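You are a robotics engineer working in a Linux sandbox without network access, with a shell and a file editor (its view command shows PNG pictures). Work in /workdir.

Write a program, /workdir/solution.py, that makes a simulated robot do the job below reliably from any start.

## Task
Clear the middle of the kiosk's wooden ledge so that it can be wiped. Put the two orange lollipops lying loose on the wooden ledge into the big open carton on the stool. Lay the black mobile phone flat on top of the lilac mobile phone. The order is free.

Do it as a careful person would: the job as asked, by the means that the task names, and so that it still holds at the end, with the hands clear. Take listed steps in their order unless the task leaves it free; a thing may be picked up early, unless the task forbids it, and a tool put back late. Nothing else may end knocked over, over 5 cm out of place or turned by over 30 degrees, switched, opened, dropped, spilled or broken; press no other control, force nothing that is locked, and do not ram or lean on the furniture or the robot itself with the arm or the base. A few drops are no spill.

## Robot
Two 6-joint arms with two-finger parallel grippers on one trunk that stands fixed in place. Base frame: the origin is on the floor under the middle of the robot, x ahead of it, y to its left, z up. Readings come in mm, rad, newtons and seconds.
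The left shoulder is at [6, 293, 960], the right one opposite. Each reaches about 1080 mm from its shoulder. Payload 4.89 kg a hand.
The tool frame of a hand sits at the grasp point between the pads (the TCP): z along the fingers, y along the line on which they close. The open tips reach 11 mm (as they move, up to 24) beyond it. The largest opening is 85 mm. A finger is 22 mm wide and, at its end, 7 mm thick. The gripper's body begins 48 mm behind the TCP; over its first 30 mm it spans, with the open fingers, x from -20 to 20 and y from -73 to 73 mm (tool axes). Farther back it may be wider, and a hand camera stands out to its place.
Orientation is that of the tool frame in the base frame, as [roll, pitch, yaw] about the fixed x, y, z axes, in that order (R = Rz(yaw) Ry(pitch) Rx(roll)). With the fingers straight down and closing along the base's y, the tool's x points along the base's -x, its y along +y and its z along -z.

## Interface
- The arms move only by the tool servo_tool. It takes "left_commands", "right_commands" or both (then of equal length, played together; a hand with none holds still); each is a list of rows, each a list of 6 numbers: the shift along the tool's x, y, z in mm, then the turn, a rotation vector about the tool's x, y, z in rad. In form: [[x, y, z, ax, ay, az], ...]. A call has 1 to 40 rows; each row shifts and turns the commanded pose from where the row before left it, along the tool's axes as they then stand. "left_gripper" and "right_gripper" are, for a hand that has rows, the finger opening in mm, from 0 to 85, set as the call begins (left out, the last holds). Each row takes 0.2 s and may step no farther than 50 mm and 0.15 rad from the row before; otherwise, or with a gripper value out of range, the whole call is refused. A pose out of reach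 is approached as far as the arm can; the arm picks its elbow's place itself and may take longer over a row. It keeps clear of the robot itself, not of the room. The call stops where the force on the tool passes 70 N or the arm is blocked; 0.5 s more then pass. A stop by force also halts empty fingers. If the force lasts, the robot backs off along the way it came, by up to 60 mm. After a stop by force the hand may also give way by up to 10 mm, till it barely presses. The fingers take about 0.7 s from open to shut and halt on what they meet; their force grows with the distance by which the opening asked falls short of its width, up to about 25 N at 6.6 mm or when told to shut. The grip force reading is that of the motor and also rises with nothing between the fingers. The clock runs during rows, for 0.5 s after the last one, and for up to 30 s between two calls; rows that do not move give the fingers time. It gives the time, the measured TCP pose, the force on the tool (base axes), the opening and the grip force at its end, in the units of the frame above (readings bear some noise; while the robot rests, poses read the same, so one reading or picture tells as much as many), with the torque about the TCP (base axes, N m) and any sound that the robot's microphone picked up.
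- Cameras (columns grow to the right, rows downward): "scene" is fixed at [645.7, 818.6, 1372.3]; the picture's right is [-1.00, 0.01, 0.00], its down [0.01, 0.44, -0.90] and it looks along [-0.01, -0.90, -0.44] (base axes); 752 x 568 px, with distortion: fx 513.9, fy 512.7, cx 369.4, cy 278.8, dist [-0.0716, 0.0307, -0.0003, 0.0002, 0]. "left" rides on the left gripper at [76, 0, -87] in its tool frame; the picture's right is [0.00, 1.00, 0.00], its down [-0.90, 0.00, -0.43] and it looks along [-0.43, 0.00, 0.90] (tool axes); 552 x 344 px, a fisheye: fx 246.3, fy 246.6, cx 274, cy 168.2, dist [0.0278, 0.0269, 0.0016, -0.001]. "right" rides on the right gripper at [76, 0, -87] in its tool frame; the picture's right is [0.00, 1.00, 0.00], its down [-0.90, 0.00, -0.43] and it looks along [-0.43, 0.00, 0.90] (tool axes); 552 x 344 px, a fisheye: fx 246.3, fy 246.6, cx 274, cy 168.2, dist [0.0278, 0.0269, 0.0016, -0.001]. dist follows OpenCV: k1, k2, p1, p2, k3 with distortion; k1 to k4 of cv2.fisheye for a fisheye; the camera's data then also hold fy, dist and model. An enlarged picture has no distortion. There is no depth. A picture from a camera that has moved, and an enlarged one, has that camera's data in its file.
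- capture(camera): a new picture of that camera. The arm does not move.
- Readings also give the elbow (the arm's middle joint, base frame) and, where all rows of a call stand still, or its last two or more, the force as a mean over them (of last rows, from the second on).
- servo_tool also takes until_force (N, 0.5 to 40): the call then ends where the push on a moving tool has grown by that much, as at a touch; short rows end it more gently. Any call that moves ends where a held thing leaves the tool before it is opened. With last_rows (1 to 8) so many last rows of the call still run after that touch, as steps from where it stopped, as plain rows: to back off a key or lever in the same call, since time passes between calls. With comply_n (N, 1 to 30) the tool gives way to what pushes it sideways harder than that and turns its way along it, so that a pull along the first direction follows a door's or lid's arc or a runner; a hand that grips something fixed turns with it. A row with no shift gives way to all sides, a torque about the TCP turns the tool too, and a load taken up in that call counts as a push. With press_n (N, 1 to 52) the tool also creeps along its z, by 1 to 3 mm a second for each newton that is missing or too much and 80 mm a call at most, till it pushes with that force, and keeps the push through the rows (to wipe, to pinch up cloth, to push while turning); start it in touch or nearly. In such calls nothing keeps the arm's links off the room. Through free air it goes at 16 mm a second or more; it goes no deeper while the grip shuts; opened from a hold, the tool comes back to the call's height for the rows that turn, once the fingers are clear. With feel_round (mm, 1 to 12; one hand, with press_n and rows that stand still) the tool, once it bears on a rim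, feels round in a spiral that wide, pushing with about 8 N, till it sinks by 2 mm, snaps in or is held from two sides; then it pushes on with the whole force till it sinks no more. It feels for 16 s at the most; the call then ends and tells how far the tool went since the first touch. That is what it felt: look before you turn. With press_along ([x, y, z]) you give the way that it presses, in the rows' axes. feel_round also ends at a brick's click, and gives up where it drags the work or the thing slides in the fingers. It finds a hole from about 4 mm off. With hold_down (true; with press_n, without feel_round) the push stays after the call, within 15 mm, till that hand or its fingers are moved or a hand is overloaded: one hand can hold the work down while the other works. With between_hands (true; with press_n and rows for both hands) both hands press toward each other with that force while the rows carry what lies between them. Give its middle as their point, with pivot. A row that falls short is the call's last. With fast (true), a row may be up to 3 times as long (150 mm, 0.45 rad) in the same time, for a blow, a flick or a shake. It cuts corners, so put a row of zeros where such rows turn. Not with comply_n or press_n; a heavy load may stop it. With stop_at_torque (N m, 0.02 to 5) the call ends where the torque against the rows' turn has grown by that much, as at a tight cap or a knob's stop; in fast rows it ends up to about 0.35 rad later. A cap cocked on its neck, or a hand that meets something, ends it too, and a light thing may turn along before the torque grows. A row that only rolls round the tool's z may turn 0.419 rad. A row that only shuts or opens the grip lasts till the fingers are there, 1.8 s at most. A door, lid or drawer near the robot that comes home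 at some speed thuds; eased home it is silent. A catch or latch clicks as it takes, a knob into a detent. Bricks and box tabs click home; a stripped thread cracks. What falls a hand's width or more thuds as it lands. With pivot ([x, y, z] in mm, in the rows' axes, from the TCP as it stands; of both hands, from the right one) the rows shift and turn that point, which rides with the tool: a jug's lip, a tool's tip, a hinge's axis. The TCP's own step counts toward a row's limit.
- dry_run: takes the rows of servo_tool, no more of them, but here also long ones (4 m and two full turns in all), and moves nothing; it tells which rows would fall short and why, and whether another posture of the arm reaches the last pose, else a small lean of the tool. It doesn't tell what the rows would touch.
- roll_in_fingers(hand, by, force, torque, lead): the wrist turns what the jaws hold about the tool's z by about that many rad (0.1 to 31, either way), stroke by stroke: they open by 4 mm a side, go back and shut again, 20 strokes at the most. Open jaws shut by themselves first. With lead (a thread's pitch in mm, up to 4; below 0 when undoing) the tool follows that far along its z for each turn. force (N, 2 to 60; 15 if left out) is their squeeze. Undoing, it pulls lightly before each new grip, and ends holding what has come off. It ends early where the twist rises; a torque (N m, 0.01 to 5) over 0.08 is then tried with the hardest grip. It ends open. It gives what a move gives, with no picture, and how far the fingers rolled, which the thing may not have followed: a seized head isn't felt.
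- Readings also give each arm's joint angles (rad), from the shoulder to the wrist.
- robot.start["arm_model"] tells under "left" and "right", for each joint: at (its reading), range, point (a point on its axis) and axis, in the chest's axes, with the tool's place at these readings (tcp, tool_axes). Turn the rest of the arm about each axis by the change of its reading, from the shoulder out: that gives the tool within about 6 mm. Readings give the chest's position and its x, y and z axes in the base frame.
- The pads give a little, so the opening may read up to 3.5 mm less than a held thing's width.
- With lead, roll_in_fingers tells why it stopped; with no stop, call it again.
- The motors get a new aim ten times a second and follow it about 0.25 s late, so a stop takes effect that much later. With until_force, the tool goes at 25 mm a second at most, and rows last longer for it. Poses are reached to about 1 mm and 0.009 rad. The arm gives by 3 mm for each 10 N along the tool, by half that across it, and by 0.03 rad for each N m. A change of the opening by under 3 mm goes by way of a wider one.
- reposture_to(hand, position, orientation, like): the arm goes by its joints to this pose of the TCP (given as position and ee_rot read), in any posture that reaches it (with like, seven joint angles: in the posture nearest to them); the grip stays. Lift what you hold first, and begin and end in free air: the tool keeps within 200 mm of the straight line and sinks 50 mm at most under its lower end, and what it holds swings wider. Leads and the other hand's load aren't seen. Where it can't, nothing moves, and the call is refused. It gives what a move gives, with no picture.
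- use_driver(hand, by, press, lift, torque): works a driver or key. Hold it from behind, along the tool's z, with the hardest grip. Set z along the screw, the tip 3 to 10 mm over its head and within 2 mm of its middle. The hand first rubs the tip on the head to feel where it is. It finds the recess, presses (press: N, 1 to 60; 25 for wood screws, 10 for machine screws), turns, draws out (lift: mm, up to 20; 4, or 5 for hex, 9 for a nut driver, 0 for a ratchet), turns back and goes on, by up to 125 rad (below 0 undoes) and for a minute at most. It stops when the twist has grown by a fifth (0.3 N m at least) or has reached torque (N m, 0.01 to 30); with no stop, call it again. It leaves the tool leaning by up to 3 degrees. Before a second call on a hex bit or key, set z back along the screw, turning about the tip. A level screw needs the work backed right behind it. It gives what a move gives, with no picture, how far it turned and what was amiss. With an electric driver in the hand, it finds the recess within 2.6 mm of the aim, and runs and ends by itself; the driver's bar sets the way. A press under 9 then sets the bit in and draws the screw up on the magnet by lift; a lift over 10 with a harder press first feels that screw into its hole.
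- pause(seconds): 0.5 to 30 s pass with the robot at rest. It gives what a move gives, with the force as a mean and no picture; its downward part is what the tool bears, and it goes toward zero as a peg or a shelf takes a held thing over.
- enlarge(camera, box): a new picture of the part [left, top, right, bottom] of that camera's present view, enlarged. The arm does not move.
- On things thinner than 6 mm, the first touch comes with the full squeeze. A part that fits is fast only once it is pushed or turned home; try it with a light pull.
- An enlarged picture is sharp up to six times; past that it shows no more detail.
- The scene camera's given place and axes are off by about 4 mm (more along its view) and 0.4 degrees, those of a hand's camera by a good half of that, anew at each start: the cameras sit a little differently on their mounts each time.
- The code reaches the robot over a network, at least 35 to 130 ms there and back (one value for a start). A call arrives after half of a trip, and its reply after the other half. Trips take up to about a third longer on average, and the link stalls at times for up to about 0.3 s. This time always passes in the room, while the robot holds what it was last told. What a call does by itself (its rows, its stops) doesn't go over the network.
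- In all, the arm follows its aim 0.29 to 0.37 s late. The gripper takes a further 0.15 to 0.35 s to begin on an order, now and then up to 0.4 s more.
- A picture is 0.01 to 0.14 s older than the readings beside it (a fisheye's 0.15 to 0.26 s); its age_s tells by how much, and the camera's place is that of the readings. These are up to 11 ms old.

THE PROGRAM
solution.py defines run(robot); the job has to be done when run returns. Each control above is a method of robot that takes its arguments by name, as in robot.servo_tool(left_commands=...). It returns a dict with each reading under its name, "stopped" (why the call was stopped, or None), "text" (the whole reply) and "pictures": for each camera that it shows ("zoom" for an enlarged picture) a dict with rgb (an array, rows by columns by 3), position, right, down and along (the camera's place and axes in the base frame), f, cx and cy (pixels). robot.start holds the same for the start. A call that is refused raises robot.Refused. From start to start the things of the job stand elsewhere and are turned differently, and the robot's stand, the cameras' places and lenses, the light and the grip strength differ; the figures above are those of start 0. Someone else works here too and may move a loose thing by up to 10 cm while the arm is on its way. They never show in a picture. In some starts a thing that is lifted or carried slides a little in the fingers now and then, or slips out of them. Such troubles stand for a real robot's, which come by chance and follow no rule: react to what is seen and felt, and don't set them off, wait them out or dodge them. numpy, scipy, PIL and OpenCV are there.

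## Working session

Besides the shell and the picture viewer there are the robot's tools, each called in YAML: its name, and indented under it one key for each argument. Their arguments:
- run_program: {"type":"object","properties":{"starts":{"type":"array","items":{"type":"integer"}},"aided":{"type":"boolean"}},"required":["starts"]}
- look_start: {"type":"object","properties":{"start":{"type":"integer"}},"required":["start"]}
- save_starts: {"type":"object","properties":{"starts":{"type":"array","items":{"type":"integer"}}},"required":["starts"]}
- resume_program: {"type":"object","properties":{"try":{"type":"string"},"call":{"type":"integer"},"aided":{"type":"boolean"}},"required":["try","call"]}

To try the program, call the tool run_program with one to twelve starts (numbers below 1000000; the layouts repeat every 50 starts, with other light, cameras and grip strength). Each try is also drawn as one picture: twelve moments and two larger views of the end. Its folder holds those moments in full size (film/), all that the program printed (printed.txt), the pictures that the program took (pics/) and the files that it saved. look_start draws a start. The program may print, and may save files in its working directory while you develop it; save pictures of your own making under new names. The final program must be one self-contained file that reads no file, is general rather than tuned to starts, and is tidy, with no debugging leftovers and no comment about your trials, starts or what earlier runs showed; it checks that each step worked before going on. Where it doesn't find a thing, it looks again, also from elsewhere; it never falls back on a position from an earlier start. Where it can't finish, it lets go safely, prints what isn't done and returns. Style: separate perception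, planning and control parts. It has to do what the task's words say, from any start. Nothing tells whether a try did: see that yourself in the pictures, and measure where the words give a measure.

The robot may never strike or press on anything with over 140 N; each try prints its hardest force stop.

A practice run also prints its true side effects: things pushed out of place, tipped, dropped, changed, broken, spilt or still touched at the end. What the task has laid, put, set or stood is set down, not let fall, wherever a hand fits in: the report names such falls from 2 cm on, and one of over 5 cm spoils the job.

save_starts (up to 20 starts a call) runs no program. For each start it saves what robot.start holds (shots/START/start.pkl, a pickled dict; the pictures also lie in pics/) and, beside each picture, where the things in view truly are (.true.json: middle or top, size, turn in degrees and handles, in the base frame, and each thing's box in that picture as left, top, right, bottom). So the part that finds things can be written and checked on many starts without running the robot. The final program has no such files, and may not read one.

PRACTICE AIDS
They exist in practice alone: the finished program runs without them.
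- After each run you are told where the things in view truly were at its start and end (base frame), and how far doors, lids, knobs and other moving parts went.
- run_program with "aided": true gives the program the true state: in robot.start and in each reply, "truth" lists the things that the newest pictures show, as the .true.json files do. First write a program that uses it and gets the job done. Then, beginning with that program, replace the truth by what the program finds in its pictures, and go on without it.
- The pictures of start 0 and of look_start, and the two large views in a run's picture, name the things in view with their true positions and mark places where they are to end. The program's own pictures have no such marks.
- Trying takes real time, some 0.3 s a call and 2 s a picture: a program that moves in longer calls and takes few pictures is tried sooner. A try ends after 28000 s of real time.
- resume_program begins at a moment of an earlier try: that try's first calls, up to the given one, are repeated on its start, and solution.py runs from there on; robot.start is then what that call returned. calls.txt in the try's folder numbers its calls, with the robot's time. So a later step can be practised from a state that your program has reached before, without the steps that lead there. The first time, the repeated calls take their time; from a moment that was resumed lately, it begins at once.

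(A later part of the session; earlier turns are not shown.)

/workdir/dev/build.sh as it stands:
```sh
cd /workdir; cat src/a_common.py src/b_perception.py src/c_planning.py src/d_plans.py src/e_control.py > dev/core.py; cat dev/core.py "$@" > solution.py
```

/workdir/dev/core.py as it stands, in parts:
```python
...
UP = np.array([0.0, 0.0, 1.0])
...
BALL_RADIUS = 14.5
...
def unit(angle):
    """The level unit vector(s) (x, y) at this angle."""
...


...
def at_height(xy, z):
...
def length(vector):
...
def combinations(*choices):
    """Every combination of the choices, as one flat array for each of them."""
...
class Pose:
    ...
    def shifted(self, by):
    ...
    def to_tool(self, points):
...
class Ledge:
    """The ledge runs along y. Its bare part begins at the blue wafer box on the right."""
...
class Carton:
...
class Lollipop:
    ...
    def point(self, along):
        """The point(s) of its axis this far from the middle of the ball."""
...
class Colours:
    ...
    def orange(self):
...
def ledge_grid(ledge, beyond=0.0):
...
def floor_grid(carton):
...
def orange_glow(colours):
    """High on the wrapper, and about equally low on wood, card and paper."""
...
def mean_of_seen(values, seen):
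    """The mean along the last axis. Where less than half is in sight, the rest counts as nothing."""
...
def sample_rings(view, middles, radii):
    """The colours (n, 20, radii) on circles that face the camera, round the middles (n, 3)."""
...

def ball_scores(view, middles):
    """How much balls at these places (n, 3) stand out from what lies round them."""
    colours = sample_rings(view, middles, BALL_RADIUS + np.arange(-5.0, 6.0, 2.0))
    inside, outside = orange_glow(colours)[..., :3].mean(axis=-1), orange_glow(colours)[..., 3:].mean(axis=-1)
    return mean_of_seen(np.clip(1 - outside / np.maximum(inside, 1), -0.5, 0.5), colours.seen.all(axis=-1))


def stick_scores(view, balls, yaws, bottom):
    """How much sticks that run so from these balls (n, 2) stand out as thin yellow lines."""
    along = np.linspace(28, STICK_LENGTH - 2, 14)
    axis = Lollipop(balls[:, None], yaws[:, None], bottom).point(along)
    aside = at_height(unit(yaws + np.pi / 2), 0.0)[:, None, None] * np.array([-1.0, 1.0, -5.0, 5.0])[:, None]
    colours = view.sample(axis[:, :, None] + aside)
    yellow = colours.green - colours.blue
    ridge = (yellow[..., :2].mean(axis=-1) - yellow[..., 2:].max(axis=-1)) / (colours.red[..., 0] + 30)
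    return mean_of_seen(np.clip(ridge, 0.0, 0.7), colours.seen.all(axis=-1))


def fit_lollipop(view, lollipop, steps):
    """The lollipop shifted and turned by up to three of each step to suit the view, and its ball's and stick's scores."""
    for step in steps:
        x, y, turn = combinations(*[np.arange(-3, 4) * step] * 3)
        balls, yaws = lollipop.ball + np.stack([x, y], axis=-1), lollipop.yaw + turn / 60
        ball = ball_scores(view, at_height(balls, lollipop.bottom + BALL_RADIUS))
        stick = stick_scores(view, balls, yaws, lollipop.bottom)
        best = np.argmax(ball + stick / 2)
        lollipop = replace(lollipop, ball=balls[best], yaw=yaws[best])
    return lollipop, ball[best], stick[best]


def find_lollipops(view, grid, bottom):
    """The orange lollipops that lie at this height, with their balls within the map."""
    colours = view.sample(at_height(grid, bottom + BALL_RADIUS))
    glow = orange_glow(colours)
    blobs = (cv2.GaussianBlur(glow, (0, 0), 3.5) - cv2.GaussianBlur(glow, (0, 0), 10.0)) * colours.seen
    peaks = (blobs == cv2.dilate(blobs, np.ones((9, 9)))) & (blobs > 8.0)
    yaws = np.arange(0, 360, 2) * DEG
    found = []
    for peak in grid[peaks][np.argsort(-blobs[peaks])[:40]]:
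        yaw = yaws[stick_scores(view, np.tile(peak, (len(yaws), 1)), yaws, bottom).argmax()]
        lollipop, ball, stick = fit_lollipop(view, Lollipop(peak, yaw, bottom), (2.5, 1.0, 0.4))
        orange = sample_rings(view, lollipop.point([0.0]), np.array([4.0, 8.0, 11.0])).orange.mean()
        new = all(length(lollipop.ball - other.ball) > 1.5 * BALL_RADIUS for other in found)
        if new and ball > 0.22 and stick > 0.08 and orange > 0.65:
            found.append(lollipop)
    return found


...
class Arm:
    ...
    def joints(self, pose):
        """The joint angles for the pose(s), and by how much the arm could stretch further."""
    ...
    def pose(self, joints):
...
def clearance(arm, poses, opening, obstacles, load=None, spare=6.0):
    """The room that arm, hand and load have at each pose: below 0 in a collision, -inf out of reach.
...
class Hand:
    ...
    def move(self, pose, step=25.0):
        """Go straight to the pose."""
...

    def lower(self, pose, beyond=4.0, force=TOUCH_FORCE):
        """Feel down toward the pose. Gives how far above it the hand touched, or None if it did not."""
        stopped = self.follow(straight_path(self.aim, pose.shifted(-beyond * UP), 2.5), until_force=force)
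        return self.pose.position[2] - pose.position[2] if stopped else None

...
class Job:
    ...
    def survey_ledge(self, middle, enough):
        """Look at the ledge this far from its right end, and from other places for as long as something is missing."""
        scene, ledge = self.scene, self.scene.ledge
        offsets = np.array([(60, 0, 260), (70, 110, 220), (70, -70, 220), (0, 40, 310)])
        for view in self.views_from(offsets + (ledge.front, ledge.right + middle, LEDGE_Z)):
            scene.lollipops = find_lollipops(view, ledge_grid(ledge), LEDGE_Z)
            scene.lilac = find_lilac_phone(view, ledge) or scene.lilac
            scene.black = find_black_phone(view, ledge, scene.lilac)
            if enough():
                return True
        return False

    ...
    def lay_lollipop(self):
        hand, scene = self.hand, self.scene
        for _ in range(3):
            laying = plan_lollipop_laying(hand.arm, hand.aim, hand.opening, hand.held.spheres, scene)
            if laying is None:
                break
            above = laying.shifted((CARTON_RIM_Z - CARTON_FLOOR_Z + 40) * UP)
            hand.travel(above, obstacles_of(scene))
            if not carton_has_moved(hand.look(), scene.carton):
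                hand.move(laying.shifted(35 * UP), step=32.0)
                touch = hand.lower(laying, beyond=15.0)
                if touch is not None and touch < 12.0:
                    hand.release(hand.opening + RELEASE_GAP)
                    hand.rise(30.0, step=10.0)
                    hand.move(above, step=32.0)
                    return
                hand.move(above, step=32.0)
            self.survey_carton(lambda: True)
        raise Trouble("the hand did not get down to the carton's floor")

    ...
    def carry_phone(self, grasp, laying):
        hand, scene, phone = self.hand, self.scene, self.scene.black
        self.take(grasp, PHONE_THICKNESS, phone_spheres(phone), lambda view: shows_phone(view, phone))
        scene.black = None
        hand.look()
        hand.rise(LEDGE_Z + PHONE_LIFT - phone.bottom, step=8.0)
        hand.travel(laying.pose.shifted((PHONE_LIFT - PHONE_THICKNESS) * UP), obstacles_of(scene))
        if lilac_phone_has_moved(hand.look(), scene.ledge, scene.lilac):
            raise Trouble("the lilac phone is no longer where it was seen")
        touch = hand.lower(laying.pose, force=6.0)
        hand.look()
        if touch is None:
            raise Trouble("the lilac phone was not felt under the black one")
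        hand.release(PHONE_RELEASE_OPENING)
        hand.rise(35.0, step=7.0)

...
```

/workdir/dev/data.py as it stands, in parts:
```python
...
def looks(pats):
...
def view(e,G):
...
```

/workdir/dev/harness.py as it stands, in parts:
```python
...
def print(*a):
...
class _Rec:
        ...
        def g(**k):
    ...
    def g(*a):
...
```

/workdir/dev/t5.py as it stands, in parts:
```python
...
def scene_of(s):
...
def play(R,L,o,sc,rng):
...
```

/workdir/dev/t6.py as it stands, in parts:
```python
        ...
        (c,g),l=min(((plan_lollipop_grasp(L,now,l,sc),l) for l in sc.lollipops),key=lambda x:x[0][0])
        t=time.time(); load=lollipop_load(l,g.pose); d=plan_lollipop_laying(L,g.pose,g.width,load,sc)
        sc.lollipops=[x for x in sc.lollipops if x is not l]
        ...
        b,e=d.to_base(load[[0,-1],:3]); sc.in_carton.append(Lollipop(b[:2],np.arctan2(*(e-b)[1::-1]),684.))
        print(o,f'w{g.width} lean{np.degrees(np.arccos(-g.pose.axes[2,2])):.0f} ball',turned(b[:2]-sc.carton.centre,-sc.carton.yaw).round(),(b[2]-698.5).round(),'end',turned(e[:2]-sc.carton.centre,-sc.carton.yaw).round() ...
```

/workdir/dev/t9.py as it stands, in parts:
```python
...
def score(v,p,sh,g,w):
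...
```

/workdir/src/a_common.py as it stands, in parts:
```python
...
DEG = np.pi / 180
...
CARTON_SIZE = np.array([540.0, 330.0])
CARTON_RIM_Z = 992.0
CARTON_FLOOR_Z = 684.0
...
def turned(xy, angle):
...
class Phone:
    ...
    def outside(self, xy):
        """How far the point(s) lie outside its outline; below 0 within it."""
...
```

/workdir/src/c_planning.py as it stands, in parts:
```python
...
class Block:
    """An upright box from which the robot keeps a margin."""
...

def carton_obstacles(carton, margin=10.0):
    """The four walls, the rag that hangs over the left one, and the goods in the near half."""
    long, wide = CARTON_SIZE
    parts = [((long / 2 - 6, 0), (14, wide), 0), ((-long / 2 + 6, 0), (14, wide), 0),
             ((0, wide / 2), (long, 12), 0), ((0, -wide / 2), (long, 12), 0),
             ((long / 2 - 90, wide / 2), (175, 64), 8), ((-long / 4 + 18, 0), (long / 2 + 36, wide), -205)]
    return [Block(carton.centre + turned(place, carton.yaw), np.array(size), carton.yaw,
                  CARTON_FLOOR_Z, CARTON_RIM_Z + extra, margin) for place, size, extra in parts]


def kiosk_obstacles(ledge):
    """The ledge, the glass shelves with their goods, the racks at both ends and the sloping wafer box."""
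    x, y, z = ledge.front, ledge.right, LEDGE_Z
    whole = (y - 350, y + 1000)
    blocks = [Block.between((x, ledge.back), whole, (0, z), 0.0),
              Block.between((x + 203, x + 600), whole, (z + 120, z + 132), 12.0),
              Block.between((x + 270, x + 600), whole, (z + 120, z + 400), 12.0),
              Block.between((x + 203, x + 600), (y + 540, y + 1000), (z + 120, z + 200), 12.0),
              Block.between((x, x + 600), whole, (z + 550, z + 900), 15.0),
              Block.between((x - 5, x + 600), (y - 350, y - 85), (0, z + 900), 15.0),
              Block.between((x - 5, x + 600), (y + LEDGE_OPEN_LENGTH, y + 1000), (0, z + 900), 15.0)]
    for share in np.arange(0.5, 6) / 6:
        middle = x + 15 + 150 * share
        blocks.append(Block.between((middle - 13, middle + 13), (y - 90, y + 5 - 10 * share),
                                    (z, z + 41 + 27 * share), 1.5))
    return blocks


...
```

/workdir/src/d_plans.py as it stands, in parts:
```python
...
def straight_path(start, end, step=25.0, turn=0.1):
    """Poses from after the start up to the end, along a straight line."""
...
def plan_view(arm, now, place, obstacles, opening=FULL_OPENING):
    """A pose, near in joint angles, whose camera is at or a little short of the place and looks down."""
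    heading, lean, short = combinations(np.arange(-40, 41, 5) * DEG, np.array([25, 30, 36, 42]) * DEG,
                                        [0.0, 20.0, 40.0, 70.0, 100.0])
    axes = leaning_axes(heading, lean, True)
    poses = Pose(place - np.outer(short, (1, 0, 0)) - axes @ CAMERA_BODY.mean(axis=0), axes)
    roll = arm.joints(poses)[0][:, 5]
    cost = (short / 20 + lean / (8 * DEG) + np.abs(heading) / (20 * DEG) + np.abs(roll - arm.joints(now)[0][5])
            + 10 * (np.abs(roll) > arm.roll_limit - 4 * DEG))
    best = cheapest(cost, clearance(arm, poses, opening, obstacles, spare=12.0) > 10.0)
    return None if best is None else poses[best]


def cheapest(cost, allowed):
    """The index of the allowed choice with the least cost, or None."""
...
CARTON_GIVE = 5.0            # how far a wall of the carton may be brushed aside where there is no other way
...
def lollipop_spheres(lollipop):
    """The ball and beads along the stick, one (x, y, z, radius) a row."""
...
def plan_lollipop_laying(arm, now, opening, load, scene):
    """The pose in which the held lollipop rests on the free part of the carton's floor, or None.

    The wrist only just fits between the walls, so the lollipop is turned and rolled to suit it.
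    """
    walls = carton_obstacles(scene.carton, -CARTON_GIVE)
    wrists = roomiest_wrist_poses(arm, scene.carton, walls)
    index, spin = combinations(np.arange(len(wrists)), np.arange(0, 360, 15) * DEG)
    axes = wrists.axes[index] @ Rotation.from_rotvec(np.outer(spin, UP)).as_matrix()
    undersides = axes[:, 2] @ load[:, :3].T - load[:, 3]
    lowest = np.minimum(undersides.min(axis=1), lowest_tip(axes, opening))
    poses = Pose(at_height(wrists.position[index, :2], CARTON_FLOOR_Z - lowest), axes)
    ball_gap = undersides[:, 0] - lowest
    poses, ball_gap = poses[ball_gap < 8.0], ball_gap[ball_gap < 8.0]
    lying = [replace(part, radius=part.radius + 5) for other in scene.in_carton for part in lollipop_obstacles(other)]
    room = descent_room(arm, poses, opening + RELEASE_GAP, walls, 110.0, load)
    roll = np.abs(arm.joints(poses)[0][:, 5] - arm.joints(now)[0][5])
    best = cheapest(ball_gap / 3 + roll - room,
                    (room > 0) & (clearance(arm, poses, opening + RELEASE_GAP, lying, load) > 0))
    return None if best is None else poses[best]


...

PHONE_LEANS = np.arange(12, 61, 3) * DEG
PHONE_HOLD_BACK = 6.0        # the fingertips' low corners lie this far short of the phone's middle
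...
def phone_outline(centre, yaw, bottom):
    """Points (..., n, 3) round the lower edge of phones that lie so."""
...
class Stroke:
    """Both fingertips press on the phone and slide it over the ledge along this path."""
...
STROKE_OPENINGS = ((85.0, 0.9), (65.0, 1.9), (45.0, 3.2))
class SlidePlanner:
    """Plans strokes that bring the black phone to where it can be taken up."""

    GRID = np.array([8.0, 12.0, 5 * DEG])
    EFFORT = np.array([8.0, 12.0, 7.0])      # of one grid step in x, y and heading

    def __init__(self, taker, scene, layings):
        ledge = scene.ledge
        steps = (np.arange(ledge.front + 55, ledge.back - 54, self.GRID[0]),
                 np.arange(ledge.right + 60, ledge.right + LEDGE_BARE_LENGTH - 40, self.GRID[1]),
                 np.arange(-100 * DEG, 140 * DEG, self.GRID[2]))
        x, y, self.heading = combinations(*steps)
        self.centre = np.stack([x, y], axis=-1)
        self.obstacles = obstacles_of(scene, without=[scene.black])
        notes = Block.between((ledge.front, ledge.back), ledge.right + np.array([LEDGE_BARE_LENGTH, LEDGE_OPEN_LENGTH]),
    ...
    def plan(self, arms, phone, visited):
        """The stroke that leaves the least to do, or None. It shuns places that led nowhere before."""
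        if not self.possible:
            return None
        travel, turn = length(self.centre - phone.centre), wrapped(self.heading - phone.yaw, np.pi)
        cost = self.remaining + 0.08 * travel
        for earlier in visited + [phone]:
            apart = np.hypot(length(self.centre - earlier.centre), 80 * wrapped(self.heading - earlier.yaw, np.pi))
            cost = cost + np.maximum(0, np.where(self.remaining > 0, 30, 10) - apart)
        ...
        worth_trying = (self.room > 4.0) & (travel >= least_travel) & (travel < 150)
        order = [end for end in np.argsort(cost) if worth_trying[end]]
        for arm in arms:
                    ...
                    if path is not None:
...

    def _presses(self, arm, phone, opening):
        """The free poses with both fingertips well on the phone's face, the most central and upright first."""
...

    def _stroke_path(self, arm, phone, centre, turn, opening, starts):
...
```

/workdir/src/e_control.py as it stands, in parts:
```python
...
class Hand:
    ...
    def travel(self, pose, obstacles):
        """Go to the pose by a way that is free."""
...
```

```bash
cd /workdir && cat > dev/ed.py <<'EOF'
def sub(f,a,b):
    f='/workdir/src/'+{'a':'a_common.py','b':'b_perception.py','c':'c_planning.py','d':'d_plans.py','e':'e_control.py'}[f]
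    s=open(f).read(); assert s.count(a)==1,(f,a,s.count(a)); open(f,'w').write(s.replace(a,b))
def cut(f,a,b,new):
    "replace from the start of a up to the start of b"
    f='/workdir/src/'+{'a':'a_common.py','b':'b_perception.py','c':'c_planning.py','d':'d_plans.py','e':'e_control.py'}[f]
    s=open(f).read(); assert s.count(a)==1,(f,a,s.count(a)); i=s.index(a); j=s.index(b,i) if b else len(s); open(f,'w').write(s[:i]+new+s[j:])
EOF
python - <<'EOF'
import sys; sys.path.insert(0,'dev')
from ed import *
sub('d','np.arange(12, 61, 3)','np.arange(12, 49, 3)')
cut('c','def carton_obstacles','def kiosk_obstacles','''def carton_obstacles(carton, margin=5.0, thickness=12.0):
    """The four walls, the rag that hangs over the left one, and the goods in the near half."""
    long, wide = CARTON_SIZE
    end, side = long / 2 - 12 + thickness / 2, wide / 2 - 6 + thickness / 2
    parts = [((way * end, 0), (thickness, 2 * side), 0) for way in (-1, 1)]
    parts += [((0, way * side), (2 * end + 12, thickness), 0) for way in (-1, 1)]
    parts += [((long / 2 - 90, wide / 2), (175, 64), 8), ((-long / 4 + 18, 0), (long / 2 + 36, wide), -205)]
    return [Block(carton.centre + turned(place, carton.yaw), np.array(size), carton.yaw,
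                  CARTON_FLOOR_Z - 50, CARTON_RIM_Z + extra, margin) for place, size, extra in parts]


''')
sub('d','walls = carton_obstacles(scene.carton, -CARTON_GIVE)','walls = carton_obstacles(scene.carton, -CARTON_GIVE, thickness=120.0)')
cut('d','        order = [end for end in np.argsort(cost)','    def _presses','''        choices = sorted((cost[end] + rank * self.CHANGE_OF_ARM, rank, end)
                         for rank in range(len(arms)) for end in np.flatnonzero(worth_trying))
        presses = [[self._presses(arm, phone, opening) for opening, _ in STROKE_OPENINGS] for arm in arms]
        for _, rank, end in choices:
            for (opening, need), starts in zip(STROKE_OPENINGS, presses[rank]):
                if len(starts) and travel[end] >= need * abs(turn[end]) / DEG:
                    path = self._stroke_path(arms[rank], phone, self.centre[end], turn[end], opening, starts)
                    if path is not None:
                        return Stroke(arms[rank], opening, path)
        return None

''')
sub('d','''in x, y and heading
''','''in x, y and heading
    CHANGE_OF_ARM = 12.0
''')
EOF
sh dev/build.sh dev/harness.py; python dev/t5.py 1 4 6 9 12 14 15 16 27 29
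cat > dev/t12.py <<'EOF'
import sys; sys.path.insert(0,'dev')
from t5 import *
seed,n=map(int,sys.argv[1:3]); cnt=[]
def free(p,others,led):
    ol=phone_outline(p.centre,p.yaw,930.)[:,:2]
    return ol[:,1].min()>led.right+12 and ol[:,1].max()<led.right+495 and all(q.outside(ol).min()>8 for q in others)
for i in range(seed,seed+n):
    rng=np.random.default_rng(i); R,L,o,sc=scene_of(int(rng.choice([0,3,6,6,1,1,5,11])))
    while rng.random()<.97:
        p=Phone(o+[945,-245]+rng.uniform(-1,1,2)*[35,80],rng.uniform(-1.57,1.57))
        if free(p,[],sc.ledge): sc.lilac=p if rng.random()<.6 else sc.lilac; break
    while True:
        p=Phone(o+[945,-40]+rng.uniform(-1,1,2)*[50,130],rng.uniform(-1.57,1.57))
        if free(p,[sc.lilac],sc.ledge): sc.black=p; break
    ok,k,out=play(R,L,o,sc,rng); cnt.append(k if ok else 9)
    if not ok or k>3 or n==1: print(i,out,flush=True)
print(np.bincount(cnt))
EOF
export OMP_NUM_THREADS=1; python dev/t12.py 0 60 > /tmp/o1 & python dev/t12.py 60 60 > /tmp/o2; wait; cat /tmp/o1 /tmp/o2
```

```text
1 [50. 50.] lilac(945,-245,0) (986,-83,-84) r85/47 (945,-104,-99) r45/42 (945,-21,-124) TAKE lean42 B cost7.7 t3.4
4 [50. 50.] lilac(945,-245,0) (951,-49,86) l85/42 (948,-18,59) TAKE lean48 B cost9.7 t0.9
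6 [50.  0.] lilac(945,-245,0) (943,-88,-89) r65/32 (926,-33,-107) r65/32 (932,-104,-133) TAKE lean30 B cost4.0 t1.5
9 [50. 50.] lilac(939,-177,-49) (972,-20,-2) r45/52 (960,-45,4) TAKE lean42 A cost9.0 t0.4
12 [50.  0.] lilac(945,-245,0) (944,-72,-59) r85/47 (946,-126,-28) r85/37 (964,-141,-7) TAKE lean27 B cost4.9 t1.3
14 [50. 50.] lilac(937,-221,-3) (978,9,0) l45/47 (955,-116,-0) TAKE lean33 A cost0.0 t0.8
15 [50.  0.] lilac(945,-245,0) (922,-102,87) r65/27 (927,-33,67) TAKE lean36 B cost6.3 t1.4
16 [50. 50.] lilac(945,-245,0) (956,-97,-74) r85/47 (919,-92,-97) r45/37 (938,-20,-115) r45/42 (944,-92,-135) TAKE lean33 B cost6.3 t4.1
27 [50. 50.] lilac(937,-238,0) (941,-49,-86) r65/37 (940,-107,-109) r45/37 (940,-30,-122) TAKE lean42 B cost3.5 t2.0
29 [ 0. 50.] lilac(945,-245,0) (972,-107,-78) r85/37 (944,-17,-18) TAKE lean36 A cost6.9 t1.5
4 [50. 50.] lilac(945,-172,-27) (947,-3,79) l85/42 (963,-20,56) l85/42 (923,-22,17) r65/37 (937,-43,11) l85/47 (944,-9,37) l85/37 (920,-8,56) r45/32 (941,-21,60) TAKE lean45 B cost12.0 t2.8
[17 39  2  1  0  0  1]
88 [50. 50.] lilac(958,-215,29) (912,-88,-53) r85/37 (935,-71,-23) r85/47 (944,-103,4) r65/47 (960,-103,9) r65/47 (922,-127,26) TAKE lean27 B cost0.0 t3.2
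[ 9 38  8  4  1]
```

```bash
cd /workdir && cat > dev/p3.py <<'EOF'
import sys,time,pickle; sys.path.insert(0,'dev'); import data
exec(open('dev/core.py').read())
np.set_printoptions(suppress=True,precision=2,linewidth=200)
_fl=fit_lollipop; C=[]
def fit_lollipop(v,l,s): r=_fl(v,l,s); C.append(r); return r
seen=set(); rows=[]; miss=[]
for e in data.looks(sys.argv[1:]):
    if 'survey' not in e['tag']: continue
    v=data.view(e,globals()); o=e['off']; l=Ledge(850+o[0],-308+o[1]); inc='survey_carton' in e['tag']; z=684. if inc else 930.
    T=[Lollipop(np.array(t['centre'][:2])-35*unit(t['yaw']*DEG),t['yaw']*DEG) for t in e['truth'] if t['name']=='lollipop' and z<t['centre'][2]<z+25 and t['centre'][1]<380]
    key=(e['run'],str([(t.ball//6) for t in T]),str(e['position']//15))
    if key in seen: continue
    seen.add(key); C.clear()
    F=find_lollipops(v,floor_grid(Carton(o+(547,20),9.8*DEG)) if inc else ledge_grid(l),z)
    for t in T:
        if not any(length(t.ball-f.ball)<8 for f in F): miss.append((e['run'],e['i'],e['tag'][-9:]))
    for f in F:
        if not any(length(t.ball-f.ball)<15 for t in T): print('FALSE',e['run'],e['i'],(f.ball-o).round())
    for f,*sc in C:
        d=min([length(t.ball-f.ball) for t in T],default=99)
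        if 6<d<20: continue
        c=sample_rings(v,f.point([0.0]),np.array([4.,8,11]))
        rows.append((e['run'],e['i'],inc,d<6,(f.ball-o).round(),np.array([*sc,c.orange.mean(),length(f.ball-v.position[:2]),*[np.median(a) for a in (c.red,c.green,c.blue)]])))
print('missed',miss)
for inc in (0,1):
    A=np.array([r[5] for r in rows if r[2]==inc and r[3] and r[5][-4]<250])
    if len(A): print('carton' if inc else 'ledge',len(A),'true min',A.min(0),'med',np.median(A,0))
    B=sorted([r for r in rows if r[2]==inc and not r[3]],key=lambda r:-min(r[5][:2]/np.median(A,0)[:2]))
    for r in B[:6]: print('   false',r[0],r[1],r[4],r[5])
EOF
python dev/p3.py '006*' '007*' '013*' | tail -42
```

```text
FALSE 006_start0 11 [1018. -134.]
FALSE 006_start0 15 [1038. -246.]
FALSE 006_start0 15 [ 953. -294.]
FALSE 007_start14 2 [1019.   60.]
FALSE 007_start14 6 [1019.   60.]
FALSE 007_start14 10 [1019.   60.]
FALSE 007_start5 2 [1018.  -65.]
FALSE 007_start5 6 [1018.  -65.]
FALSE 007_start5 11 [ 957. -296.]
FALSE 007_start6 28 [ 955. -294.]
FALSE 007_start7 11 [1020. -116.]
FALSE 007_start7 17 [ 946. -290.]
FALSE 007_start9 2 [1018.  -64.]
FALSE 007_start9 6 [1018.  -65.]
FALSE 007_start9 10 [1018.  -65.]
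FALSE 013_start0 8 [1022.  -55.]
FALSE 013_start0 24 [1022.  -55.]
FALSE 013_start0 25 [1018. -134.]
FALSE 013_start0 31 [1018. -137.]
FALSE 013_start9 8 [1019.  -64.]
missed [('006_start0', 6, 'om<survey'), ('013_start0', 8, 'ipop_step'), ('013_start0', 18, 'ipop_step'), ('013_start0', 24, 'ipop_step'), ('013_start0', 47, 'ipop_step'), ('013_start0', 53, 'ipop_step')]
ledge 51 true min [  0.4    0.35   0.42  27.48 217.26 120.42  68.28] med [  0.45   0.4    1.    62.2  240.84 145.67  90.72]
   false 007_start7 11 [1020. -116.] [  0.26   0.22   0.95 114.78 152.91  75.07  48.25]
   false 013_start0 47 [868. 168.] [  0.21   0.26   0.28 119.14 122.55  66.46  50.72]
   false 007_start9 2 [1029.  115.] [  0.21   0.23   0.62 129.79 146.05  67.9   45.58]
   false 007_start5 11 [1018. -116.] [  0.2    0.22   0.98 114.39 172.38  90.03  64.33]
   false 007_start2 2 [1025.  107.] [  0.2    0.24   0.58 126.16 143.3   71.14  50.47]
   false 007_start5 2 [1028.  108.] [  0.2    0.24   0.68 125.45 155.63  73.5   49.07]
carton 11 true min [  0.28   0.13   1.    28.39 209.26 116.28  66.55] med [  0.31   0.14   1.    55.06 232.75 147.27 103.11]
   false 013_start9 12 [796. -72.] [  0.23   0.1    0.35 167.57 134.43  67.06  49.24]
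   false 013_start9 2 [795. -72.] [  0.27   0.08   0.37 166.53 123.44  64.47  47.68]
   false 013_start9 7 [797. -73.] [  0.24   0.08   0.25 168.9  124.16  61.64  46.56]
   false 013_start0 7 [793. -73.] [  0.24   0.08   0.45 161.62 135.26  75.27  54.83]
   false 013_start0 40 [787. -67.] [  0.24   0.07   0.4  162.89 154.97  89.68  64.95]
   false 013_start0 46 [784. -65.] [  0.23   0.07   0.4  160.41 136.52  76.2   54.54]
```

```bash
cd /workdir && python - <<'EOF'
import sys; sys.path.insert(0,'dev')
from ed import *
cut('b','def ball_scores','def stick_scores','''def ball_contrasts(view, middles):
    """How much balls at these places (n, 3) stand out in each direction (n, 20), and where that is in sight."""
    colours = sample_rings(view, middles, BALL_RADIUS + np.arange(-5.0, 6.0, 2.0))
    inside, outside = orange_glow(colours)[..., :3].mean(axis=-1), orange_glow(colours)[..., 3:].mean(axis=-1)
    return np.clip(1 - outside / np.maximum(inside, 1), -0.5, 0.5), colours.seen.all(axis=-1)


def shows_ball(view, middle):
    """Whether there is an orange ball here, which stands out nearly all round."""
    contrasts, seen = ball_contrasts(view, middle[None])
    wrapper = sample_rings(view, middle[None], np.array([4.0, 8.0, 11.0]))
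    return (seen.mean() > 0.35 and np.percentile(contrasts[seen], 30) > 0.16
            and wrapper.orange.sum() > 0.7 * wrapper.seen.sum())


''')
cut('b','def fit_lollipop','def find_lollipops','''def fit_lollipop(view, lollipop, steps):
    """The lollipop shifted and turned by up to three of each step to suit the view, and its stick's score."""
    for step in steps:
        x, y, turn = combinations(*[np.arange(-3, 4) * step] * 3)
        balls, yaws = lollipop.ball + np.stack([x, y], axis=-1), lollipop.yaw + turn / 60
        ball = mean_of_seen(*ball_contrasts(view, at_height(balls, lollipop.bottom + BALL_RADIUS)))
        stick = stick_scores(view, balls, yaws, lollipop.bottom)
        best = np.argmax(ball + stick / 2)
        lollipop = replace(lollipop, ball=balls[best], yaw=yaws[best])
    return lollipop, stick[best]


''')
cut('b','        lollipop, ball, stick = fit_lollipop',None,'''        lollipop, stick = fit_lollipop(view, Lollipop(peak, yaw, bottom), (2.5, 1.0, 0.4))
        new = all(length(lollipop.ball - other.ball) > 1.5 * BALL_RADIUS for other in found)
        blur = length(lollipop.point(0.0) - view.position) / 250      # from afar the stick is thinner than a pixel
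        if new and stick * max(blur, 1.0) > 0.14 and shows_ball(view, lollipop.point(0.0)):
            found.append(lollipop)
    return found


def shows_lollipop(view, lollipop):
    """Whether the lollipop is still in its place. The fingers may hide either its ball or its stick."""
    lollipop, stick = fit_lollipop(view, lollipop, (1.2,))
    return stick > 0.22 or shows_ball(view, lollipop.point(0.0))


''')
cut('d','    cost = (short / 20 + lean','    best = cheapest(cost, clearance(arm, poses, opening, obstacles, spare=12','''    cost = (short / 20 + lean / (8 * DEG) + np.abs(heading) / (10 * DEG) + np.abs(roll - arm.joints(now)[0][5]) / 6
            + 10 * (np.abs(roll) > arm.roll_limit - 4 * DEG))
''')
sub('e','touch = hand.lower(laying.pose, force=6.0)','touch = hand.lower(laying.pose, beyond=8.0, force=5.0)')
sub('e','offsets = np.array([(60, 0, 260), (70, 110, 220), (70, -70, 220), (0, 40, 310)])','offsets = np.array([(50, 0, 260), (50, 110, 220), (50, -70, 220), (0, 40, 310)])')
s=open('dev/p3.py').read()
s=s.replace("np.array([*sc,c.orange.mean(),","np.array([(lambda a,b:np.percentile(a[b],30) if b.mean()>.35 else 0)(*ball_contrasts(v,f.point([0.0]))),sc[0]*max(1,length(f.point(0.)-v.position)/250),c.orange.sum()/max(1,c.seen.sum()),")
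open('dev/p3.py','w').write(s)
EOF
sh dev/build.sh dev/harness.py; python dev/p3.py '006*' '007*' '013*' | tail -22
```

```text
missed []
ledge 51 true min [  0.34   0.35   0.87  27.48 217.26 120.42  68.28] med [  0.45   0.41   1.    62.2  240.84 145.67  90.72]
   false 006_start0 15 [ 953. -294.] [  0.28   0.13   0.77 142.23  85.55  48.65  34.64]
   false 013_start0 31 [896. 261.] [  0.13   0.12   0.   421.12 256.   256.   256.  ]
   false 007_start6 28 [ 955. -294.] [  0.27   0.11   0.83 141.52  64.33  32.8   20.97]
   false 007_start7 17 [ 946. -290.] [  0.22   0.1    0.78 142.03 110.94  57.07  37.91]
   false 007_start5 11 [893. 261.] [  0.1    0.09   0.   422.62 255.77 255.77 256.  ]
   false 013_start0 31 [1018. -300.] [  0.1    0.09   0.95 174.35 115.02  57.1   38.81]
carton 11 true min [  0.27   0.29   1.    28.39 209.26 116.28  66.55] med [  0.31   0.3    1.    55.06 232.75 147.27 103.11]
   false 013_start9 12 [796. -72.] [  0.21   0.22   0.35 167.57 134.43  67.06  49.24]
   false 013_start9 2 [795. -72.] [  0.22   0.19   0.37 166.53 123.44  64.47  47.68]
   false 013_start9 7 [797. -73.] [  0.22   0.18   0.25 168.9  124.16  61.64  46.56]
   false 013_start0 7 [793. -73.] [  0.2    0.18   0.45 161.62 135.26  75.27  54.83]
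   false 013_start0 40 [787. -67.] [  0.19   0.17   0.4  162.89 154.97  89.68  64.95]
   false 013_start0 46 [784. -65.] [  0.2    0.16   0.4  160.41 136.52  76.2   54.54]
```

```bash
cd /workdir && python - <<'EOF'
import sys; sys.path.insert(0,'dev')
from ed import *
cut('b','def shows_ball','def stick_scores','''def shows_ball(view, middle, least_green=0.0):
    """Whether there is a bright orange ball here, which stands out nearly all round."""
    contrasts, seen = ball_contrasts(view, middle[None])
    wrapper = sample_rings(view, middle[None], np.array([4.0, 8.0, 11.0]))
    return (seen.mean() > 0.35 and np.percentile(contrasts[seen], 30) > 0.16
            and wrapper.orange[wrapper.seen].mean() > 0.6 and np.median(wrapper.green[wrapper.seen]) > least_green)


''')
sub('b','shows_ball(view, lollipop.point(0.0)):\n','shows_ball(view, lollipop.point(0.0), 1.25 * ground):\n')
sub('b','''    glow = orange_glow(colours)
    blobs''','''    glow, ground = orange_glow(colours), np.median(np.append(colours.green[colours.seen], 0.0))
    blobs''')
sub('e','''    def lower(self, pose, beyond=4.0, force=TOUCH_FORCE):''','''    def lower(self, pose, beyond=4.0, force=TOUCH_FORCE, step=2.5):''')
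sub('e','pose.shifted(-beyond * UP), 2.5), until','pose.shifted(-beyond * UP), step), until')
sub('e','''                hand.move(laying.shifted(35 * UP), step=32.0)
                touch = hand.lower(laying, beyond=15.0)
''','''                touch = hand.lower(laying, beyond=-25.0, force=20.0, step=10.0) or hand.lower(laying, beyond=15.0)
''')
s=open('dev/t6.py').read()
s=s.replace("load=lollipop_load(l,g.pose)","sp=lollipop_spheres(l); load=at_height(g.pose.to_tool(sp[:,:3]),sp[:,3])").replace("clearance(L,d[None],g.width+10,carton_obstacles(sc.carton,0.),load)","clearance(L,straight_path(d.shifted(348*UP),d,5.),g.width+10,carton_obstacles(sc.carton,0.),load).min().round()")
open('dev/t6.py','w').write(s)
EOF
sh dev/build.sh dev/harness.py; python dev/p3.py '006*' '007*' '013*' | grep -v "   false"; python dev/t6.py
```

```text
missed []
ledge 51 true min [  0.34   0.35   0.87  27.48 217.26 120.42  68.28] med [  0.45   0.41   1.    62.2  240.84 145.67  90.72]
carton 11 true min [  0.27   0.29   1.    28.39 209.26 116.28  66.55] med [  0.31   0.3    1.    55.06 232.75 147.27 103.11]
[-50   0] w4.0 lean0 ball [ 97. -67.] 0.0 end [ 155. -130.] 4.0 z [ 0.14  0.1  -0.98] room 1.0 roll -0.3 -0.1 t0.2
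[-50   0] w29.0 lean0 ball [117. -39.] 4.0 end [201. -22.] 25.0 z [ 0.14  0.31 -0.94] room 3.0 roll -2.7 -1.7 t0.2
[-50  50] w4.0 lean0 ball [101. -35.] 5.0 end [ 148. -105.] 0.0 z [ 0.14  0.21 -0.97] room 7.0 roll -0.4 -0.4 t0.2
[-50  50] w29.0 lean0 ball [137. -34.] 7.0 end [210. -78.] 7.0 z [ 0.14  0.31 -0.94] room 5.0 roll -2.8 -2.5 t0.2
[0 0] w4.0 lean8 ball [128. -71.] 7.0 end [ 54. -32.] 0.0 z [ 0.    0.21 -0.98] room 3.0 roll -0.3 -2.9 t0.2
[0 0] w29.0 lean4 ball [ 60. -81.] 7.0 end [ 136. -115.] 0.0 z [ 0.    0.1  -0.99] room 1.0 roll -2.7 -2.3 t0.2
[ 0 50] w4.0 lean8 ball [112. -74.] 4.0 end [ 184. -118.] 0.0 z [ 0.14  0.1  -0.98] room 4.0 roll -0.4 0.0 t0.2
[ 0 50] w29.0 lean0 ball [ 99. -30.] 6.0 end [70. 51.] 30.0 z [ 0.    0.31 -0.95] room 6.0 roll -2.8 -0.0 t0.2
[50  0] w29.0 lean24 ball [ 80. -51.] 2.0 end [41. 24.] 0.0 z [-0.14  0.21 -0.97] room 1.0 roll -2.8 0.0 t0.2
[50  0] w29.0 lean12 ball [119. -39.] 4.0 end [186.  14.] 5.0 z [ 0.    0.31 -0.95] room -4.0 roll -0.3 1.3 t0.2
[50 50] w29.0 lean24 ball [100. -26.] 2.0 end [69. 53.] 0.0 z [ 0.    0.31 -0.95] room 5.0 roll -2.8 -0.1 t0.2
[50 50] w29.0 lean8 ball [139. -34.] 5.0 end [222. -20.] 1.0 z [ 0.    0.31 -0.95] room 1.0 roll -0.4 0.7 t0.2
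```

```bash
cd /workdir && python - <<'EOF'
import sys; sys.path.insert(0,'dev')
from ed import *
sub('c','''    parts += [((long / 2 - 90, wide / 2), (175, 64), 8), ((-long / 4 + 18, 0), (long / 2 + 36, wide), -205)]
''','''    parts += [((long / 2 - 90, wide / 2), (175, 64), 8), ((-long / 4 + 18, 0), (long / 2 + 36, wide), -205),
              ((0, -wide / 2), (long, 116), -275)]
''')
sub('c','and the goods in the near half.','and the goods in the near half and along the right.')
EOF
sh dev/build.sh dev/harness.py; python dev/t6.py | cut -c1-125
```

```text
[-50   0] w4.0 lean0 ball [117. -36.] 0.0 end [174.  24.] 36.0 z [ 0.14  0.41 -0.9 ] room 1.0 roll -0.3 1.6 t0.2
[-50   0] w29.0 lean0 ball [118. -91.] 3.0 end [165. -19.] 16.0 z [ 0.14  0.1  -0.98] room 1.0 roll -2.7 -0.9 t0.2
[-50  50] w4.0 lean0 ball [114. -40.] 1.0 end [178. -97.] 2.0 z [ 0.14  0.21 -0.97] room 5.0 roll -0.4 -0.1 t0.2
[-50  50] w29.0 lean0 ball [137. -11.] 7.0 end [223.  -7.] 26.0 z [ 0.14  0.41 -0.9 ] room 5.0 roll -2.8 -1.9 t0.2
[0 0] w4.0 lean8 ball [128. -71.] 7.0 end [ 54. -32.] 0.0 z [ 0.    0.21 -0.98] room 3.0 roll -0.3 -2.9 t0.2
[0 0] w29.0 lean4 ball [99. -6.] 7.0 end [184.   7.] 12.0 z [ 0.    0.41 -0.91] room 1.0 roll -2.7 -1.8 t0.2
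[ 0 50] w4.0 lean8 ball [106. -32.] 0.0 end [141.  45.] 23.0 z [ 0.    0.41 -0.91] room 4.0 roll -0.4 1.8 t0.2
[ 0 50] w29.0 lean0 ball [137. -63.] 5.0 end [ 214. -101.] 11.0 z [ 0.14  0.21 -0.97] room 3.0 roll -2.8 -2.5 t0.2
[50  0] w29.0 lean24 ball [ 80. -51.] 2.0 end [41. 24.] 0.0 z [-0.14  0.21 -0.97] room 1.0 roll -2.8 0.0 t0.1
[50  0] w29.0 lean12 ball [119. -39.] 4.0 end [186.  14.] 5.0 z [ 0.    0.31 -0.95] room -4.0 roll -0.3 1.3 t0.2
[50 50] w29.0 lean24 ball [100. -26.] 2.0 end [69. 53.] 0.0 z [ 0.    0.31 -0.95] room 5.0 roll -2.8 -0.1 t0.2
[50 50] w29.0 lean8 ball [139. -34.] 5.0 end [222. -20.] 1.0 z [ 0.    0.31 -0.95] room 1.0 roll -0.4 0.7 t0.2
```

run_program:
  starts: [1,6,8,9,10,11]
  aided: true

```text
start 1: the program ran to its end; ended at 250 s after 122 calls; force stops 0; side effects: none; picture: runs/014_start1/film.png
truly, at the start (base frame, mm): lollipop middle [984.0, 191.0, 939.0], turned -15.0 degrees; big carton top [684.0, 86.0, 684.0], turned -80.0 degrees; lollipop middle [965.0, 148.0, 939.0], turned -30.0 degrees; mobile phone middle [1036.0, -33.0, 934.0], turned 6.0 degrees; mobile phone middle [995.0, -195.0, 934.0], turned -90.0 degrees
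truly, at the end (base frame, mm): mobile phone middle [997.0, -187.0, 943.0], turned 88.0 degrees; mobile phone middle [995.0, -195.0, 934.0], turned -90.0 degrees; beige rag middle [752.0, 279.0, 923.0], its own corners [[676.0, 315.0, 807.0], [665.0, 233.0, 904.0], [824.0, 249.0, 879.0], [839.0, 300.0, 844.0]], 24% lying open
truly, parts that move: brass door key turns from -35 (shut) to 100 (open) degrees: -0 at the start, -0 to -0 on the way, -0 at the end; steel door key turns from -35 (shut) to 100 (open) degrees: 0 at the start, 0 to 0 on the way, 0 at the end
Done: the middle of the ledge is clear.

start 6: the program ran to its end; ended at 576 s after 324 calls; force stops 0; side effects: none; picture: runs/014_start6/film.png
truly, at the start (base frame, mm): lollipop middle [984.0, 141.0, 939.0], turned -15.0 degrees; big carton top [684.0, 36.0, 684.0], turned -80.0 degrees; lollipop middle [965.0, 98.0, 939.0], turned -30.0 degrees; mobile phone middle [993.0, -88.0, 934.0], turned -179.0 degrees; mobile phone middle [995.0, -245.0, 934.0], turned -90.0 degrees; beige rag middle [752.0, 229.0, 923.0], its own corners [[676.0, 265.0, 807.0], [665.0, 183.0, 904.0], [824.0, 199.0, 879.0], [839.0, 250.0, 844.0]], 24% lying open; big carton middle [592.0, 44.0, 836.0], turned -80.0 degrees
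truly, at the end (base frame, mm): lollipop middle [974.0, 105.0, 939.0], turned -35.0 degrees; mobile phone middle [997.0, -239.0, 943.0], turned 90.0 degrees; mobile phone middle [995.0, -245.0, 934.0], turned -90.0 degrees
truly, parts that move: brass door key turns from -35 (shut) to 100 (open) degrees: -0 at the start, -0 to -0 on the way, -0 at the end; steel door key turns from -35 (shut) to 100 (open) degrees: 0 at the start, 0 to 0 on the way, 0 at the end
Setback: the hand did not get down to the carton's floor
Setback: the hand did not get down to the carton's floor
Setback: the hand did not get down to the carton's floor
Setback: the hand did not get down to the carton's floor
Setback: the hand did not get down to the carton's floor
Setback: the thing is no longer where it was seen
Setback: the hand did not get down to the carton's floor
Setback: the hand did not get down to the carton's floor
Setback: the hand did not get down to the carton's floor
Setback: the hand did not get down to the carton's floor
Setback: the hand did not get down to the carton's floor
Not done: both orange lollipops are to lie in the carton

start 8: the program ran to its end; ended at 215 s after 110 calls; force stops 0; side effects: none; picture: runs/014_start8/film.png
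truly, at the start (base frame, mm): lollipop middle [934.0, 141.0, 939.0], turned -15.0 degrees; big carton top [634.0, 36.0, 684.0], turned -80.0 degrees; lollipop middle [915.0, 97.0, 939.0], turned -30.0 degrees; mobile phone middle [928.0, -89.0, 934.0], turned -172.0 degrees; mobile phone middle [945.0, -245.0, 934.0], turned -90.0 degrees; beige rag middle [702.0, 229.0, 923.0], its own corners [[626.0, 265.0, 807.0], [615.0, 183.0, 904.0], [774.0, 199.0, 879.0], [789.0, 249.0, 844.0]], 24% lying open; lollipop middle [929.0, 402.0, 1145.0], turned 16.0 degrees; wrapped bonbon middle [896.0, -439.0, 1192.0], turned -95.0 degrees; lollipop middle [937.0, 413.0, 1251.0], turned 3.0 degrees; lollipop middle [931.0, 420.0, 1238.0], turned -35.0 degrees; wrapped bonbon middle [911.0, -429.0, 1166.0], turned 179.0 degrees
truly, at the end (base frame, mm): lollipop middle [676.0, 51.0, 694.0], turned 28.0 degrees; mobile phone middle [946.0, -239.0, 943.0], turned 91.0 degrees; mobile phone middle [945.0, -245.0, 934.0], turned -90.0 degrees; wrapped bonbon middle [896.0, -456.0, 1305.0], turned 90.0 degrees; lollipop middle [937.0, 413.0, 1251.0], turned 3.0 degrees; wrapped bonbon middle [896.0, -439.0, 1192.0], turned -95.0 degrees; lollipop middle [931.0, 420.0, 1238.0], turned -35.0 degrees; wrapped bonbon middle [903.0, -480.0, 1283.0], turned -54.0 degrees; wrapped bonbon middle [894.0, -519.0, 1279.0], turned -90.0 degrees; wrapped bonbon middle [898.0, -490.0, 1193.0], turned -87.0 degrees; beige rag middle [702.0, 229.0, 923.0], its own corners [[626.0, 265.0, 807.0], [615.0, 183.0, 904.0], [774.0, 199.0, 879.0], [789.0, 249.0, 844.0]], 24% lying open; wrapped bonbon middle [900.0, -477.0, 1166.0], turned 101.0 degrees; wrapped bonbon middle [915.0, -445.0,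 1283.0], turned 0.0 degrees; lollipop middle [939.0, 498.0, 1237.0], turned 0.0 degrees; wrapped bonbon middle [911.0, -429.0, 1166.0], turned 179.0 degrees; lollipop middle [932.0, 531.0, 1263.0], turned 18.0 degrees
truly, parts that move: brass door key turns from -35 (shut) to 100 (open) degrees: -0 at the start, -0 to -0 on the way, -0 at the end; steel door key turns from -35 (shut) to 100 (open) degrees: 0 at the start, 0 to 0 on the way, 0 at the end
Done: the middle of the ledge is clear.

start 9: the program ran to its end; ended at 259 s after 129 calls; force stops 0; side effects: lollipop was let fall 4 cm into its place; picture: runs/014_start9/film.png
truly, at the start (base frame, mm): lollipop middle [984.0, 191.0, 939.0], turned -15.0 degrees; big carton top [684.0, 86.0, 684.0], turned -80.0 degrees; lollipop middle [965.0, 148.0, 939.0], turned -30.0 degrees; mobile phone middle [1022.0, 30.0, 934.0], turned 88.0 degrees; mobile phone middle [989.0, -127.0, 934.0], turned -139.0 degrees
truly, at the end (base frame, mm): lollipop middle [696.0, 99.0, 694.0], turned 80.0 degrees; mobile phone middle [990.0, -128.0, 943.0], turned 50.0 degrees; mobile phone middle [989.0, -128.0, 934.0], turned -139.0 degrees; beige rag middle [752.0, 279.0, 923.0], its own corners [[676.0, 315.0, 807.0], [665.0, 233.0, 904.0], [824.0, 249.0, 879.0], [839.0, 300.0, 844.0]], 24% lying open
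truly, parts that move: brass door key turns from -35 (shut) to 100 (open) degrees: -0 at the start, -0 to -0 on the way, -0 at the end; steel door key turns from -35 (shut) to 100 (open) degrees: 0 at the start, 0 to 0 on the way, 0 at the end
Done: the middle of the ledge is clear.

start 10: the program ran to its end; ended at 266 s after 130 calls; force stops 0; side effects: none; picture: runs/014_start10/film.png
truly, at the start (base frame, mm): lollipop middle [934.0, 141.0, 939.0], turned -15.0 degrees; big carton top [634.0, 36.0, 684.0], turned -80.0 degrees; lollipop middle [915.0, 98.0, 939.0], turned -30.0 degrees; mobile phone middle [911.0, -91.0, 934.0], turned 12.0 degrees; mobile phone middle [945.0, -245.0, 934.0], turned -90.0 degrees
truly, at the end (base frame, mm): mobile phone middle [945.0, -244.0, 943.0], turned -94.0 degrees; mobile phone middle [945.0, -245.0, 934.0], turned -90.0 degrees; wrapped bonbon middle [896.0, -456.0, 1305.0], turned 90.0 degrees; wrapped bonbon middle [896.0, -439.0, 1192.0], turned -95.0 degrees; lollipop middle [937.0, 413.0, 1251.0], turned 3.0 degrees; lollipop middle [931.0, 421.0, 1238.0], turned -35.0 degrees; wrapped bonbon middle [903.0, -480.0, 1283.0], turned -54.0 degrees; wrapped bonbon middle [894.0, -519.0, 1279.0], turned -90.0 degrees; wrapped bonbon middle [898.0, -490.0, 1193.0], turned -87.0 degrees; wrapped bonbon middle [915.0, -445.0, 1283.0], turned 0.0 degrees; beige rag middle [703.0, 228.0, 923.0], its own corners [[627.0, 264.0, 807.0], [616.0, 183.0, 904.0], [775.0, 198.0, 879.0], [791.0, 248.0, 844.0]], 24% lying open; wrapped bonbon middle [911.0, -429.0, 1166.0], turned 179.0 degrees; lollipop middle [939.0, 498.0, 1237.0], turned 0.0 degrees; lollipop middle [929.0, 402.0, 1145.0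], turned 16.0 degrees; lollipop middle [956.0, 414.0, 1224.0], turned 25.0 degrees; lollipop middle [935.0, 435.0, 1124.0], turned 22.0 degrees
truly, parts that move: brass door key turns from -35 (shut) to 100 (open) degrees: -0 at the start, -0 to -0 on the way, -0 at the end; steel door key turns from -35 (shut) to 100 (open) degrees: 0 at the start, 0 to 0 on the way, 0 at the end
Setback: the held thing slipped out of the fingers
Done: the middle of the ledge is clear.

start 11: the program ran to its end; ended at 202 s after 98 calls; force stops 0; side effects: lollipop was let fall 2 cm into its place; picture: runs/014_start11/film.png
truly, at the start (base frame, mm): lollipop middle [884.0, 191.0, 939.0], turned -15.0 degrees; big carton top [584.0, 86.0, 684.0], turned -80.0 degrees; lollipop middle [865.0, 148.0, 939.0], turned -30.0 degrees; mobile phone middle [896.0, -56.0, 934.0], turned 100.0 degrees; mobile phone middle [895.0, -195.0, 934.0], turned -90.0 degrees
truly, at the end (base frame, mm): mobile phone middle [894.0, -194.0, 943.0], turned 88.0 degrees; mobile phone middle [895.0, -195.0, 934.0], turned -90.0 degrees; wrapped bonbon middle [846.0, -406.0, 1305.0], turned 90.0 degrees; wrapped bonbon middle [846.0, -389.0, 1192.0], turned -95.0 degrees; wrapped bonbon middle [850.0, -426.0, 1166.0], turned 101.0 degrees; lollipop middle [887.0, 463.0, 1251.0], turned 3.0 degrees; wrapped bonbon middle [865.0, -395.0, 1283.0], turned 0.0 degrees; lollipop middle [881.0, 471.0, 1238.0], turned -35.0 degrees; wrapped bonbon middle [861.0, -379.0, 1166.0], turned 179.0 degrees; beige rag middle [653.0, 279.0, 923.0], its own corners [[576.0, 315.0, 807.0], [566.0, 233.0, 904.0], [724.0, 248.0, 879.0], [740.0, 299.0, 844.0]], 24% lying open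; lollipop middle [879.0, 452.0, 1145.0], turned 16.0 degrees; lollipop middle [906.0, 464.0, 1224.0], turned 25.0 degrees; wrapped bonbon middle [881.0, -421.0, 1168.0], turned -87.0 degrees; lollipop middle [889.0, 548.0, 1237.0], turned 0.0 degrees; lollipop middle [885.0, 485.0, 1124.0], turned 22.0 degrees; lollipop middle [882.0, 581.0, 1263.0], turned 18.0 degrees
truly, parts that move: brass door key turns from -35 (shut) to 100 (open) degrees: -0 at the start, -0 to -0 on the way, -0 at the end; steel door key turns from -35 (shut) to 100 (open) degrees: 0 at the start, 0 to 0 on the way, 0 at the end
Done: the middle of the ledge is clear.
```

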